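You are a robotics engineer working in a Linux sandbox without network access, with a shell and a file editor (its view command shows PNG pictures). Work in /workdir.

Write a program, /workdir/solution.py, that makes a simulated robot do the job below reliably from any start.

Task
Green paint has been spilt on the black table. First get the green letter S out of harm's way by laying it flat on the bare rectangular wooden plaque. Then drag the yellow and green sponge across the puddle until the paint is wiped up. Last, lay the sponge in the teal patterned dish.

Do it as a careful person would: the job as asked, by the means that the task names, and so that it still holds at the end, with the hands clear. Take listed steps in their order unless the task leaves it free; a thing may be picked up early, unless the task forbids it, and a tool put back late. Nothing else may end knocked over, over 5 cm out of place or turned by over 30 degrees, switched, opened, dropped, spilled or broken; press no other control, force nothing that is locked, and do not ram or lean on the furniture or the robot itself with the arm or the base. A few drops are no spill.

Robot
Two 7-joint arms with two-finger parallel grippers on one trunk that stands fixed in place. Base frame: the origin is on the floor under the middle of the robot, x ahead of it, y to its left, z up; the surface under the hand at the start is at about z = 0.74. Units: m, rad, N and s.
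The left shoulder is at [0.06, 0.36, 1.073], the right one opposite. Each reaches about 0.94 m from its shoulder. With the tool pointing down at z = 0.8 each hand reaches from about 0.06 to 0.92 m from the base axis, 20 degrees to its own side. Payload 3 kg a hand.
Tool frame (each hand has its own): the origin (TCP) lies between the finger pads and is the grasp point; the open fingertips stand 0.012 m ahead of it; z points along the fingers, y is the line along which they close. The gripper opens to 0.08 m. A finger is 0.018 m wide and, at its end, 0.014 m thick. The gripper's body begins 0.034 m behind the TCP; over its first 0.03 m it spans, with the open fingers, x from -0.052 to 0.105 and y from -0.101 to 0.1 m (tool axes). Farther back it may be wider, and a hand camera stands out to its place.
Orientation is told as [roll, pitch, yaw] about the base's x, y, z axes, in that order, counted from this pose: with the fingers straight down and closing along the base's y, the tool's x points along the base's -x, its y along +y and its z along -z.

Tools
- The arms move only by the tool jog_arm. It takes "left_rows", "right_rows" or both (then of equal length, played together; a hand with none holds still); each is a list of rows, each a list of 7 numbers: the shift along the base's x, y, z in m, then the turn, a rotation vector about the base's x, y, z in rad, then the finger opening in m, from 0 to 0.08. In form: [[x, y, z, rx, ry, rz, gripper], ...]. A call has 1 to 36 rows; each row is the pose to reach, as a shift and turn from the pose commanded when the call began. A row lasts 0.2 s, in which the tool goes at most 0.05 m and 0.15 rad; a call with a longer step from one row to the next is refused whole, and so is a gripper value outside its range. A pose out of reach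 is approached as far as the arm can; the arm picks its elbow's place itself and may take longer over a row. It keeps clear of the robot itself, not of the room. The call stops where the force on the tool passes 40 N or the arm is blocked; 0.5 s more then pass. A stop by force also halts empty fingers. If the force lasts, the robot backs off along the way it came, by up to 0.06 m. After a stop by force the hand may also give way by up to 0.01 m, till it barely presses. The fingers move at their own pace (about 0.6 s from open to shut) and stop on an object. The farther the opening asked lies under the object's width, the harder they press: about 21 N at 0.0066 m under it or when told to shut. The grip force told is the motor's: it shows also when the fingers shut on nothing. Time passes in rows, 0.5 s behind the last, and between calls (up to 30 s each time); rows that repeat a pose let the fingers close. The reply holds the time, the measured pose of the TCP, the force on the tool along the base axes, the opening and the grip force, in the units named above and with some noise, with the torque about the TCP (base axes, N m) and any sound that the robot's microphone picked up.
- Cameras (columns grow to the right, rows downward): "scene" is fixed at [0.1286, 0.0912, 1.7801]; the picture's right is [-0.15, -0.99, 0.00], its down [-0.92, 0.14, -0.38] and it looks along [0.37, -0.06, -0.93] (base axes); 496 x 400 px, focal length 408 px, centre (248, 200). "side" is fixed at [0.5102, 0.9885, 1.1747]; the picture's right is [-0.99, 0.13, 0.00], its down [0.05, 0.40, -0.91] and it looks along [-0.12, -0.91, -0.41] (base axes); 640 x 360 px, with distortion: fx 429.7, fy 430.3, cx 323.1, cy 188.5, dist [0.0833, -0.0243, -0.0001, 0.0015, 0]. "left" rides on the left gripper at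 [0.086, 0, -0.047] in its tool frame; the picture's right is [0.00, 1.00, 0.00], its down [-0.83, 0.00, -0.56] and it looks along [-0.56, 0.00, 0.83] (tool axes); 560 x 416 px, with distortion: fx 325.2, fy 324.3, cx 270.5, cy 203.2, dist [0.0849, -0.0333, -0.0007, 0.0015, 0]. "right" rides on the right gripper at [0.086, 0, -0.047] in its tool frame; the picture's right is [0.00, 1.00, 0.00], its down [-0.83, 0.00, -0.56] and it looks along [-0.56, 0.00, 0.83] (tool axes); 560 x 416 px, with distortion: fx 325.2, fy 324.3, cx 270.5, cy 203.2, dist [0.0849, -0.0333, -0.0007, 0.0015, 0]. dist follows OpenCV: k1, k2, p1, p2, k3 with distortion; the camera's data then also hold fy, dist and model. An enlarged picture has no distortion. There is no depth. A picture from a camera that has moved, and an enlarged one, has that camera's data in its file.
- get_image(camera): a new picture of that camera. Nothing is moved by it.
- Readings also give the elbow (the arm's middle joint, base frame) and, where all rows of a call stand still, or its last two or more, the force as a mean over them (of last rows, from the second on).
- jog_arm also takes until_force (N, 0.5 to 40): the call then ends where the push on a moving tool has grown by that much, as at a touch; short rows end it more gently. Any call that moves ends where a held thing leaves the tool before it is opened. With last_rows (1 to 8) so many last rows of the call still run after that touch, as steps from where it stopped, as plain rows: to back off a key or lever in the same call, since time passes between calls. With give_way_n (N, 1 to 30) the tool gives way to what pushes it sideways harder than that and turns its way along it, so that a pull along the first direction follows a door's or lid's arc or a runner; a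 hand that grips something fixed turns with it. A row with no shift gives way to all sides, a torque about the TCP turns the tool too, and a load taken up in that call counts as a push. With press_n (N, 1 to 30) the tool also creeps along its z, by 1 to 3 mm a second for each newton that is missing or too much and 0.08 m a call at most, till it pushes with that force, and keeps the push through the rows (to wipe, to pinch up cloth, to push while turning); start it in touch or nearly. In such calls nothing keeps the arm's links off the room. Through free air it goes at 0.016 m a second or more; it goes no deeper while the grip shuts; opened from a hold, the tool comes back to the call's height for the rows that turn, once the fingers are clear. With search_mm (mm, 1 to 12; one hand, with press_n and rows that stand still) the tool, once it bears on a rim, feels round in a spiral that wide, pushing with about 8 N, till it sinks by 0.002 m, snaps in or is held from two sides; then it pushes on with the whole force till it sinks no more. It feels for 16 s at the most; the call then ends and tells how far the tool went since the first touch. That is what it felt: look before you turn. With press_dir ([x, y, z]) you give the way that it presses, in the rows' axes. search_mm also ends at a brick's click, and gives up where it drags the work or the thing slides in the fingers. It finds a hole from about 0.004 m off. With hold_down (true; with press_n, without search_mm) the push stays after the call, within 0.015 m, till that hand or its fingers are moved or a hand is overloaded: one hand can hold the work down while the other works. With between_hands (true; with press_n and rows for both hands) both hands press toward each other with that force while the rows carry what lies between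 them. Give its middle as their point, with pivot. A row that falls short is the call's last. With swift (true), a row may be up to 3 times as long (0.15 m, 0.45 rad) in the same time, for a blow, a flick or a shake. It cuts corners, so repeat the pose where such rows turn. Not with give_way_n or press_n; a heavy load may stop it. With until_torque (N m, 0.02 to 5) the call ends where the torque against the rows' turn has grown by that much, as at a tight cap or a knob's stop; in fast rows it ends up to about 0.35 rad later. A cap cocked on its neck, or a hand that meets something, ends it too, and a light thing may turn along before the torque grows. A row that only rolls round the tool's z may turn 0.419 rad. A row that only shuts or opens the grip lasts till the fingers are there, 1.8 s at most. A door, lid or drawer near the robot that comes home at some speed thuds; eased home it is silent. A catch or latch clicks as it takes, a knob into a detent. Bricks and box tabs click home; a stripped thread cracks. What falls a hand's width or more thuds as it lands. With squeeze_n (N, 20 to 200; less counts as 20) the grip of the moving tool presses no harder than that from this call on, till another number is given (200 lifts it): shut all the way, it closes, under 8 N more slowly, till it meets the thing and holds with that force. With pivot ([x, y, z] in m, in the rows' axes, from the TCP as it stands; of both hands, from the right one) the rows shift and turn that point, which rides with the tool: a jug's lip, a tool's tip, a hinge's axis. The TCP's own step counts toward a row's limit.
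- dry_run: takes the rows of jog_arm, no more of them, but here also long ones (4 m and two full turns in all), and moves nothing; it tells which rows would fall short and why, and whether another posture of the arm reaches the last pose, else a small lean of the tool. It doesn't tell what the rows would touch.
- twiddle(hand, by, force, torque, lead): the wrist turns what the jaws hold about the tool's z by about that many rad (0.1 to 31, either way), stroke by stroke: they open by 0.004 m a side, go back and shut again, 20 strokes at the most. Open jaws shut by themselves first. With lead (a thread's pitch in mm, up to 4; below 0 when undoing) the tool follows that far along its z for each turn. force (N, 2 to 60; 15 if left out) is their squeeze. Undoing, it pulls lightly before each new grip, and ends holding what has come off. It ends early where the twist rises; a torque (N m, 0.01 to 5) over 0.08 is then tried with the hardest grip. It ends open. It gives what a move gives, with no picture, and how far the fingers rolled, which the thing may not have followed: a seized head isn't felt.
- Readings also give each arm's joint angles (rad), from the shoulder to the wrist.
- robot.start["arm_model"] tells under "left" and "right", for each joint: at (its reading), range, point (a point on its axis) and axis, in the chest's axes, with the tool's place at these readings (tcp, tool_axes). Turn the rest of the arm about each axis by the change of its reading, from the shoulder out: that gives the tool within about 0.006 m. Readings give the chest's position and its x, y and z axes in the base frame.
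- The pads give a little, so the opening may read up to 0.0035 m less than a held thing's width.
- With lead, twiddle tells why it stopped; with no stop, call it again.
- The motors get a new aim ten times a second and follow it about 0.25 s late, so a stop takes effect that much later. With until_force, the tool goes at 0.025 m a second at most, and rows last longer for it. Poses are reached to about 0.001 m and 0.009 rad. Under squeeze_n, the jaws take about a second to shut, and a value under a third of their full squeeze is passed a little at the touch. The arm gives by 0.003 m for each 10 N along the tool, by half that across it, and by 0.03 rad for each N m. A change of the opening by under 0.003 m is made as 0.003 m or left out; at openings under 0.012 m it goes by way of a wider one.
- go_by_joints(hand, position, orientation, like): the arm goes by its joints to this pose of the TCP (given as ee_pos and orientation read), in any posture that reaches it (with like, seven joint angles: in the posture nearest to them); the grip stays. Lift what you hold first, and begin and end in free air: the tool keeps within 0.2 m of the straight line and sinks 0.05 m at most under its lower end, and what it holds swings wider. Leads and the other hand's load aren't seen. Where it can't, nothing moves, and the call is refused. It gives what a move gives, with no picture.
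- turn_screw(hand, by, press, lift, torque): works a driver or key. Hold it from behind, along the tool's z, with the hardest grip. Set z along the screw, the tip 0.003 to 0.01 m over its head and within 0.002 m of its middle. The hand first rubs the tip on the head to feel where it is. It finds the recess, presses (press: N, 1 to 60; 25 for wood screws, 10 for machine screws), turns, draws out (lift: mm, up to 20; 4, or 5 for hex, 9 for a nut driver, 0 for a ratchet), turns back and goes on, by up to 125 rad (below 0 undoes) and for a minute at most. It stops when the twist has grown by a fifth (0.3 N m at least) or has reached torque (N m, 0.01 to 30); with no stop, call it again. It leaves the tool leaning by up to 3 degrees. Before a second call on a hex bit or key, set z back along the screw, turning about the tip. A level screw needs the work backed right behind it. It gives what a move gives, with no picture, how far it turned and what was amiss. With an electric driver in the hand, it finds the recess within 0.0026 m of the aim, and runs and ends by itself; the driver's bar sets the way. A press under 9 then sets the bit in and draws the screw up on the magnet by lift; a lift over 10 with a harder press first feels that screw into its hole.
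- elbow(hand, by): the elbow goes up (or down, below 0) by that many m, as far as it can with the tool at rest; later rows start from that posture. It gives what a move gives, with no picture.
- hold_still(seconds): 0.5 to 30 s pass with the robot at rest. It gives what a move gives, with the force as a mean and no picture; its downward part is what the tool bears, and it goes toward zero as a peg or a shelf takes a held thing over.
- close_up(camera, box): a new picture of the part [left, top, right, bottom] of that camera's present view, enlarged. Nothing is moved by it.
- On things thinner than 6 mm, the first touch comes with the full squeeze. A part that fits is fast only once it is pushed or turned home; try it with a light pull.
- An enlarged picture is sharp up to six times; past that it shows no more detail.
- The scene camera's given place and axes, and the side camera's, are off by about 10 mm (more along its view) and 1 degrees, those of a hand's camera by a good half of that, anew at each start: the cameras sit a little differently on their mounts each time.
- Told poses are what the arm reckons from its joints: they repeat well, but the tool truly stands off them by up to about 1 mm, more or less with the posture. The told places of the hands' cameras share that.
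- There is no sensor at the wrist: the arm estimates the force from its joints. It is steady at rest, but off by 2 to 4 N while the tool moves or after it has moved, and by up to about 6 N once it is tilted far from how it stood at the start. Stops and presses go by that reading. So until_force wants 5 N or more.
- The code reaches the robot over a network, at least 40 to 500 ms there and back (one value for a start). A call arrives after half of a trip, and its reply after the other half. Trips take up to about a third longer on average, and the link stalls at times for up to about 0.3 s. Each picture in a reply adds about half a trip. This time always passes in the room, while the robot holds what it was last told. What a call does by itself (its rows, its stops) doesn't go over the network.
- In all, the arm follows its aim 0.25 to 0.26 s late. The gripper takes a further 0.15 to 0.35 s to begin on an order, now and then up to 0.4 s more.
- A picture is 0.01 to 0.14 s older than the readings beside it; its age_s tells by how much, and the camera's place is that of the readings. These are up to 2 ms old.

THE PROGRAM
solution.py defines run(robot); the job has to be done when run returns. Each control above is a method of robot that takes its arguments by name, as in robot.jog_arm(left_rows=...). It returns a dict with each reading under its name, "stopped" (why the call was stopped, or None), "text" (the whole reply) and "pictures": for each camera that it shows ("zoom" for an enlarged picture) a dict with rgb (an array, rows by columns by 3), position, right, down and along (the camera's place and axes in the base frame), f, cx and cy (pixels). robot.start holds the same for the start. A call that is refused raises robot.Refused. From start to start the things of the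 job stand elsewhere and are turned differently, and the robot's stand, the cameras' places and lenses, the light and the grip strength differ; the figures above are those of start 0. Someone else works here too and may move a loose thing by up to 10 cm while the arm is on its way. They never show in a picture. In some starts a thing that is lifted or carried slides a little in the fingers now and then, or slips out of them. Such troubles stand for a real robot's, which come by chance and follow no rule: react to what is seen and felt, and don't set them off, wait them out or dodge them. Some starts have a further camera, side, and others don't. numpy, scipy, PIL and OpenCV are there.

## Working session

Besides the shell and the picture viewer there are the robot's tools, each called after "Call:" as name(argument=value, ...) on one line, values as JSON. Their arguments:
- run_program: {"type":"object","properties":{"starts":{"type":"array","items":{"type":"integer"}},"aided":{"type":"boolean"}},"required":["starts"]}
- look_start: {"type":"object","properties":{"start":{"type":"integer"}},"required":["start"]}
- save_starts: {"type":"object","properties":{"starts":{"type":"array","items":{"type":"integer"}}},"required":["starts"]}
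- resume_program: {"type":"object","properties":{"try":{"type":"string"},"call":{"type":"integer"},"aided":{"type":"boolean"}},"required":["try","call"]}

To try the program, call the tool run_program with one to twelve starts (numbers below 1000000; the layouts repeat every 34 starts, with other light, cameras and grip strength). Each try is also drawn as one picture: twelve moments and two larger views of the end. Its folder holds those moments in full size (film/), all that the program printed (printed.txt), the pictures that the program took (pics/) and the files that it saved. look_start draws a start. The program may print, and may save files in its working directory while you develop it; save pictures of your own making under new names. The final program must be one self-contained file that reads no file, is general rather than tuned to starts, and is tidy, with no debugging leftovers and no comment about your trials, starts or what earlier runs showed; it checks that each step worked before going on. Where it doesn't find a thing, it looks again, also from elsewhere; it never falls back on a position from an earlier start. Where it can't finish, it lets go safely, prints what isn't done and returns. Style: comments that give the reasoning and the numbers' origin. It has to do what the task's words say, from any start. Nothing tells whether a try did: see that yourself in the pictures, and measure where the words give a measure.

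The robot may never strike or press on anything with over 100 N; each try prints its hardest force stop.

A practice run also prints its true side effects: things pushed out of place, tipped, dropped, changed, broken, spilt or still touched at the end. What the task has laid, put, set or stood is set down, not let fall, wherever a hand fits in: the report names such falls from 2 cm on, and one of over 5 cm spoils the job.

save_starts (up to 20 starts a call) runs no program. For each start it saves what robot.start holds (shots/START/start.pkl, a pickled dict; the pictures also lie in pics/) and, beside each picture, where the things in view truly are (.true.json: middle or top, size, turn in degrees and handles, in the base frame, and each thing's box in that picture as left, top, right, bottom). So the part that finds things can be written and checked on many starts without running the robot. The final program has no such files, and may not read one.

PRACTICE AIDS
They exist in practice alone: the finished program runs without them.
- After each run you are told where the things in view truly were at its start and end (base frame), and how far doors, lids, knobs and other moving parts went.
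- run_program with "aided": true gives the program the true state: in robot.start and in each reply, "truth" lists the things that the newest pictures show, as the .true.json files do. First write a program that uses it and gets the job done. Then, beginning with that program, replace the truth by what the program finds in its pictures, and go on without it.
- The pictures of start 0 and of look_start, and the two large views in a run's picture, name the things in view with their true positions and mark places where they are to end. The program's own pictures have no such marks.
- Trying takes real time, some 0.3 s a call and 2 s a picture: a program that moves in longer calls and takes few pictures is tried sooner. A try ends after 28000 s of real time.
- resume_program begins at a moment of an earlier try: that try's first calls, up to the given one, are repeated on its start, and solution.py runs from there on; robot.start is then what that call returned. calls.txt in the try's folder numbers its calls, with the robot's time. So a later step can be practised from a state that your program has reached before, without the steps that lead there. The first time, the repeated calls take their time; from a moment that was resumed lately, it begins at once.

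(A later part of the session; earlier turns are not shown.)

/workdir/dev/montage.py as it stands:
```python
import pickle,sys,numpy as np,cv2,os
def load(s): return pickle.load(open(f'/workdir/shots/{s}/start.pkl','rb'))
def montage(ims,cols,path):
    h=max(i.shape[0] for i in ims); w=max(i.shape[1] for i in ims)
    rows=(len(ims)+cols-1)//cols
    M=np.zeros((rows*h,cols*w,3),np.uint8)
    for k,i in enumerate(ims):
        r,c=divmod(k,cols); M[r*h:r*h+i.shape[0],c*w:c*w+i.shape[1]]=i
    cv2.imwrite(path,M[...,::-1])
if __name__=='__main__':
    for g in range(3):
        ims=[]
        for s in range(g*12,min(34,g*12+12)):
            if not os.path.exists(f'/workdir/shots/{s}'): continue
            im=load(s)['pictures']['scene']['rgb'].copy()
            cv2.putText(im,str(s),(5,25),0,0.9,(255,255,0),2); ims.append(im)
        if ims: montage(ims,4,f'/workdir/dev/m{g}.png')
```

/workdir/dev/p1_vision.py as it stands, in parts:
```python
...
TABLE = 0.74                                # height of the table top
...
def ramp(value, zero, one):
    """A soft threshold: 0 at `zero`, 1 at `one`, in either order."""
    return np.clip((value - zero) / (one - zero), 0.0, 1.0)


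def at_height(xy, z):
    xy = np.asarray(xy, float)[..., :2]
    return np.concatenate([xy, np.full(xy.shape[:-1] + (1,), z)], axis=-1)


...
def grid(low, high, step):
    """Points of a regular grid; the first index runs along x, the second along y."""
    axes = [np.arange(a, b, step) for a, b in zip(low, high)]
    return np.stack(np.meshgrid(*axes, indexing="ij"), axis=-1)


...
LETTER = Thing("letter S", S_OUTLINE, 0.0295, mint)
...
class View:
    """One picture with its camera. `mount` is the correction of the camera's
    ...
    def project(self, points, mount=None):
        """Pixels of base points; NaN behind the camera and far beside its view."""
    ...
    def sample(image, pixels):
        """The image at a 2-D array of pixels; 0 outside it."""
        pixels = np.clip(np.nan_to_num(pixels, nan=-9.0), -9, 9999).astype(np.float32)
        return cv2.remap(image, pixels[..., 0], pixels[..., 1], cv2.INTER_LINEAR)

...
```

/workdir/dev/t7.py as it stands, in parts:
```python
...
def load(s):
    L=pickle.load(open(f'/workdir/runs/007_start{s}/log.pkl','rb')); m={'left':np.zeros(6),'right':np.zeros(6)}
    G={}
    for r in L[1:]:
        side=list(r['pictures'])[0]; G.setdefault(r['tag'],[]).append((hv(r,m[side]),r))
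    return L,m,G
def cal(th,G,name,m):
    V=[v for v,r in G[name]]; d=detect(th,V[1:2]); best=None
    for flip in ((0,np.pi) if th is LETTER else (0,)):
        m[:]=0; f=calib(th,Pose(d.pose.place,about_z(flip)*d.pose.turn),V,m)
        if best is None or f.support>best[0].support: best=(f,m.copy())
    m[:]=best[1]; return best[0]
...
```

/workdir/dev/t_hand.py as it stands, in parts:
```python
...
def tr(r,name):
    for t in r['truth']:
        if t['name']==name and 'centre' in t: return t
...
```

View /workdir/dev/a.png

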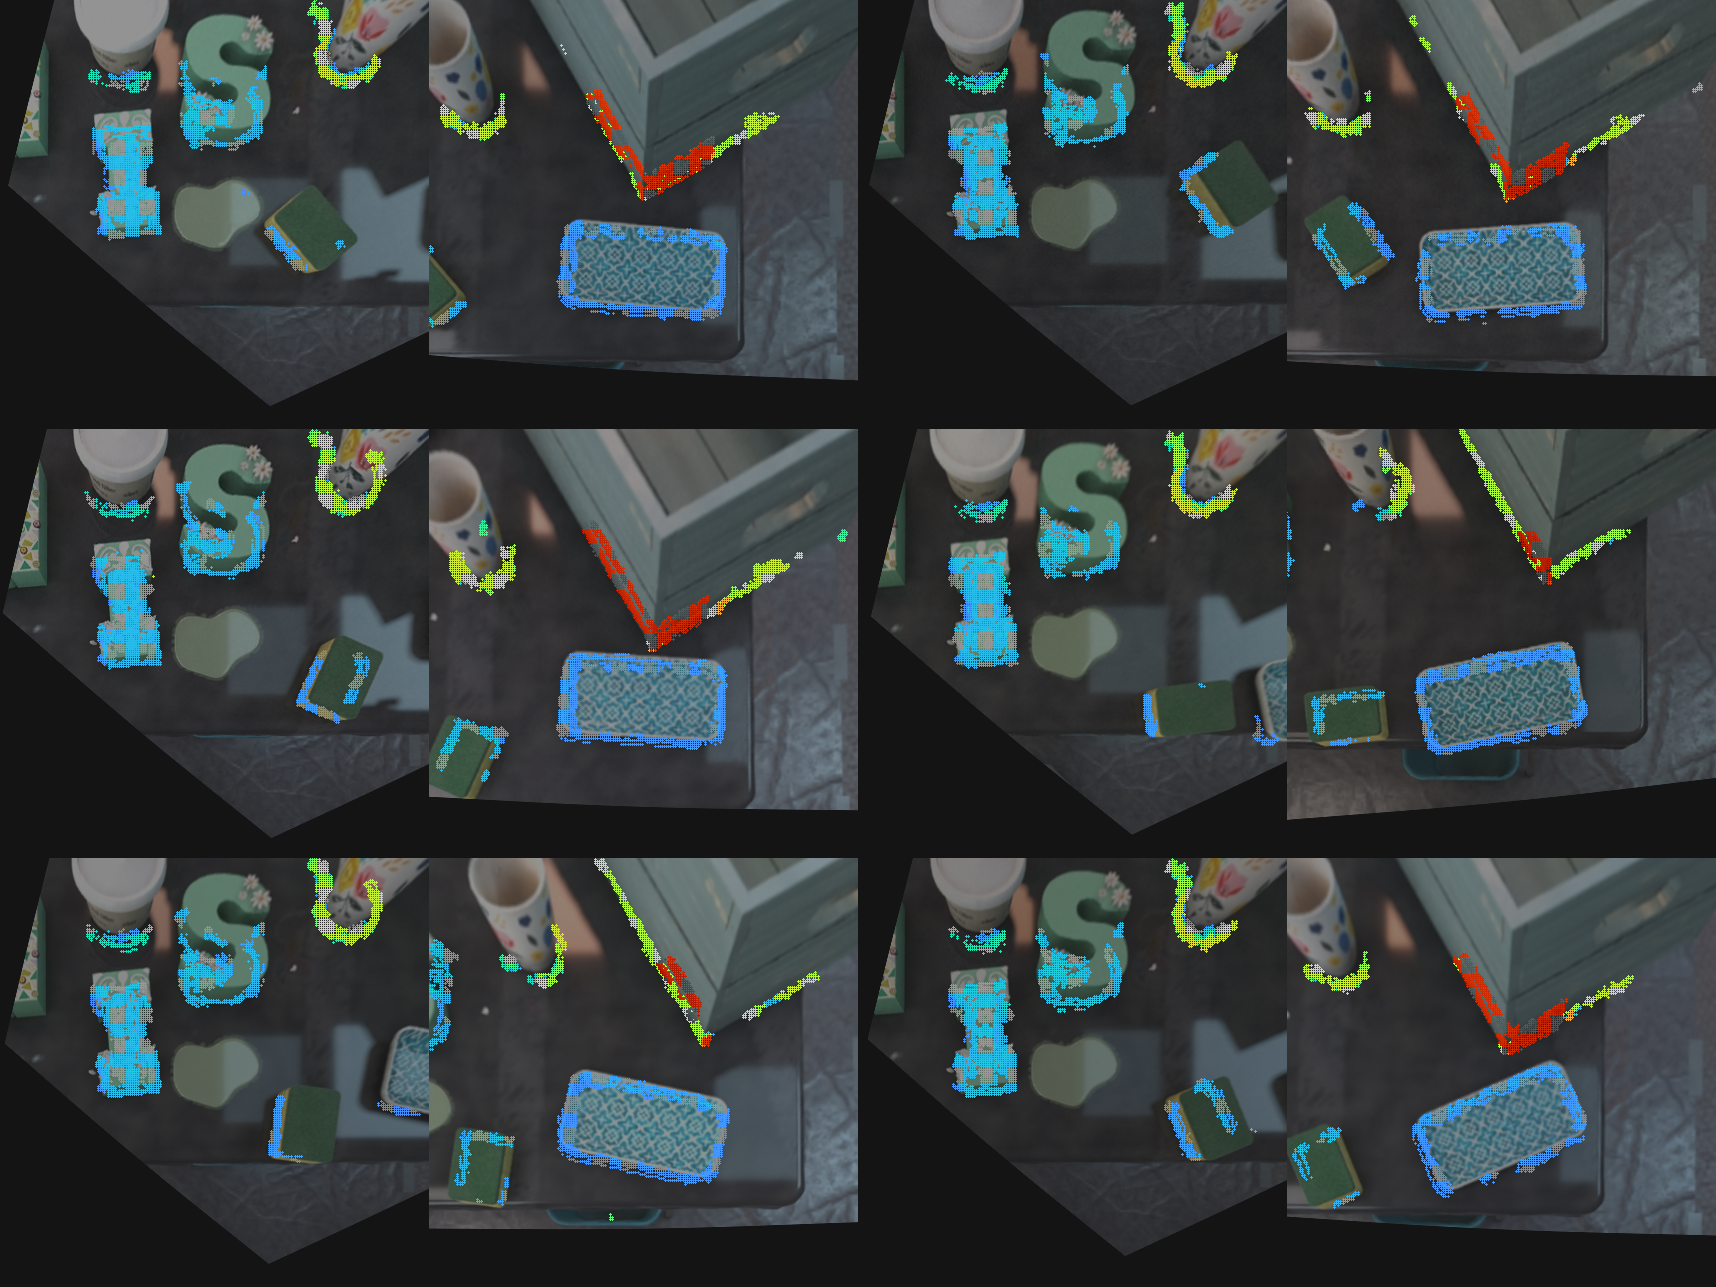

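```bash
cd /workdir/dev && cat > t_paint.py <<'EOF'
from t7 import *
from montage import montage
exec(open('/workdir/dev/p2_maps.py').read())
def cm(a,lo,hi): return cv2.applyColorMap((ramp(a,lo,hi)*255).astype(np.uint8),cv2.COLORMAP_TURBO)[...,::-1]
ims=[]
for s in (1,3,8,19,29):
    L,m,G=load(s); cal(LETTER,G,'daisy letter',m['left'])
    I=np.array(next(t for t in (tr(r,'stencilled serif letter') for r in L) if t)['centre'])+[-.045,-.125,0]
    pts=at_height(grid(I[:2]-.11,I[:2]+.11,.001),TABLE)
    for v in (G['pudyaw'][0][0],View(L[0]['pictures']['scene'],np.zeros(6))):
        px=v.project(pts)
        ims+=[v.sample(v.picture['rgb'],px)[::-1,::-1],cm(v.sample(v.green,px),-.1,.4)[::-1,::-1],cm(v.sample(v.warm,px),-.3,.3)[::-1,::-1]]
        c=(slice(100,120),slice(115,135)); print(s,'g %.2f w %.2f b %.1f'%(np.median(v.sample(v.green,px)[c]),np.median(v.sample(v.warm,px)[c]),np.median(v.sample(v.bright,px)[c])/v.dark),end=' | ')
    print()
montage(ims,6,'/workdir/dev/a.png')
EOF
python t_paint.py
```

```text
1 g 0.17 w 0.11 b 3.0 | 1 g 0.16 w 0.13 b 2.4 | 
3 g 0.17 w 0.10 b 3.1 | 3 g 0.16 w 0.11 b 2.5 | 
8 g 0.18 w 0.10 b 3.2 | 8 g 0.17 w 0.10 b 2.7 | 
19 g 0.18 w 0.10 b 3.1 | 19 g 0.16 w 0.11 b 2.3 | 
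29 g 0.17 w 0.10 b 2.9 | 29 g 0.16 w 0.11 b 2.5 | 
```

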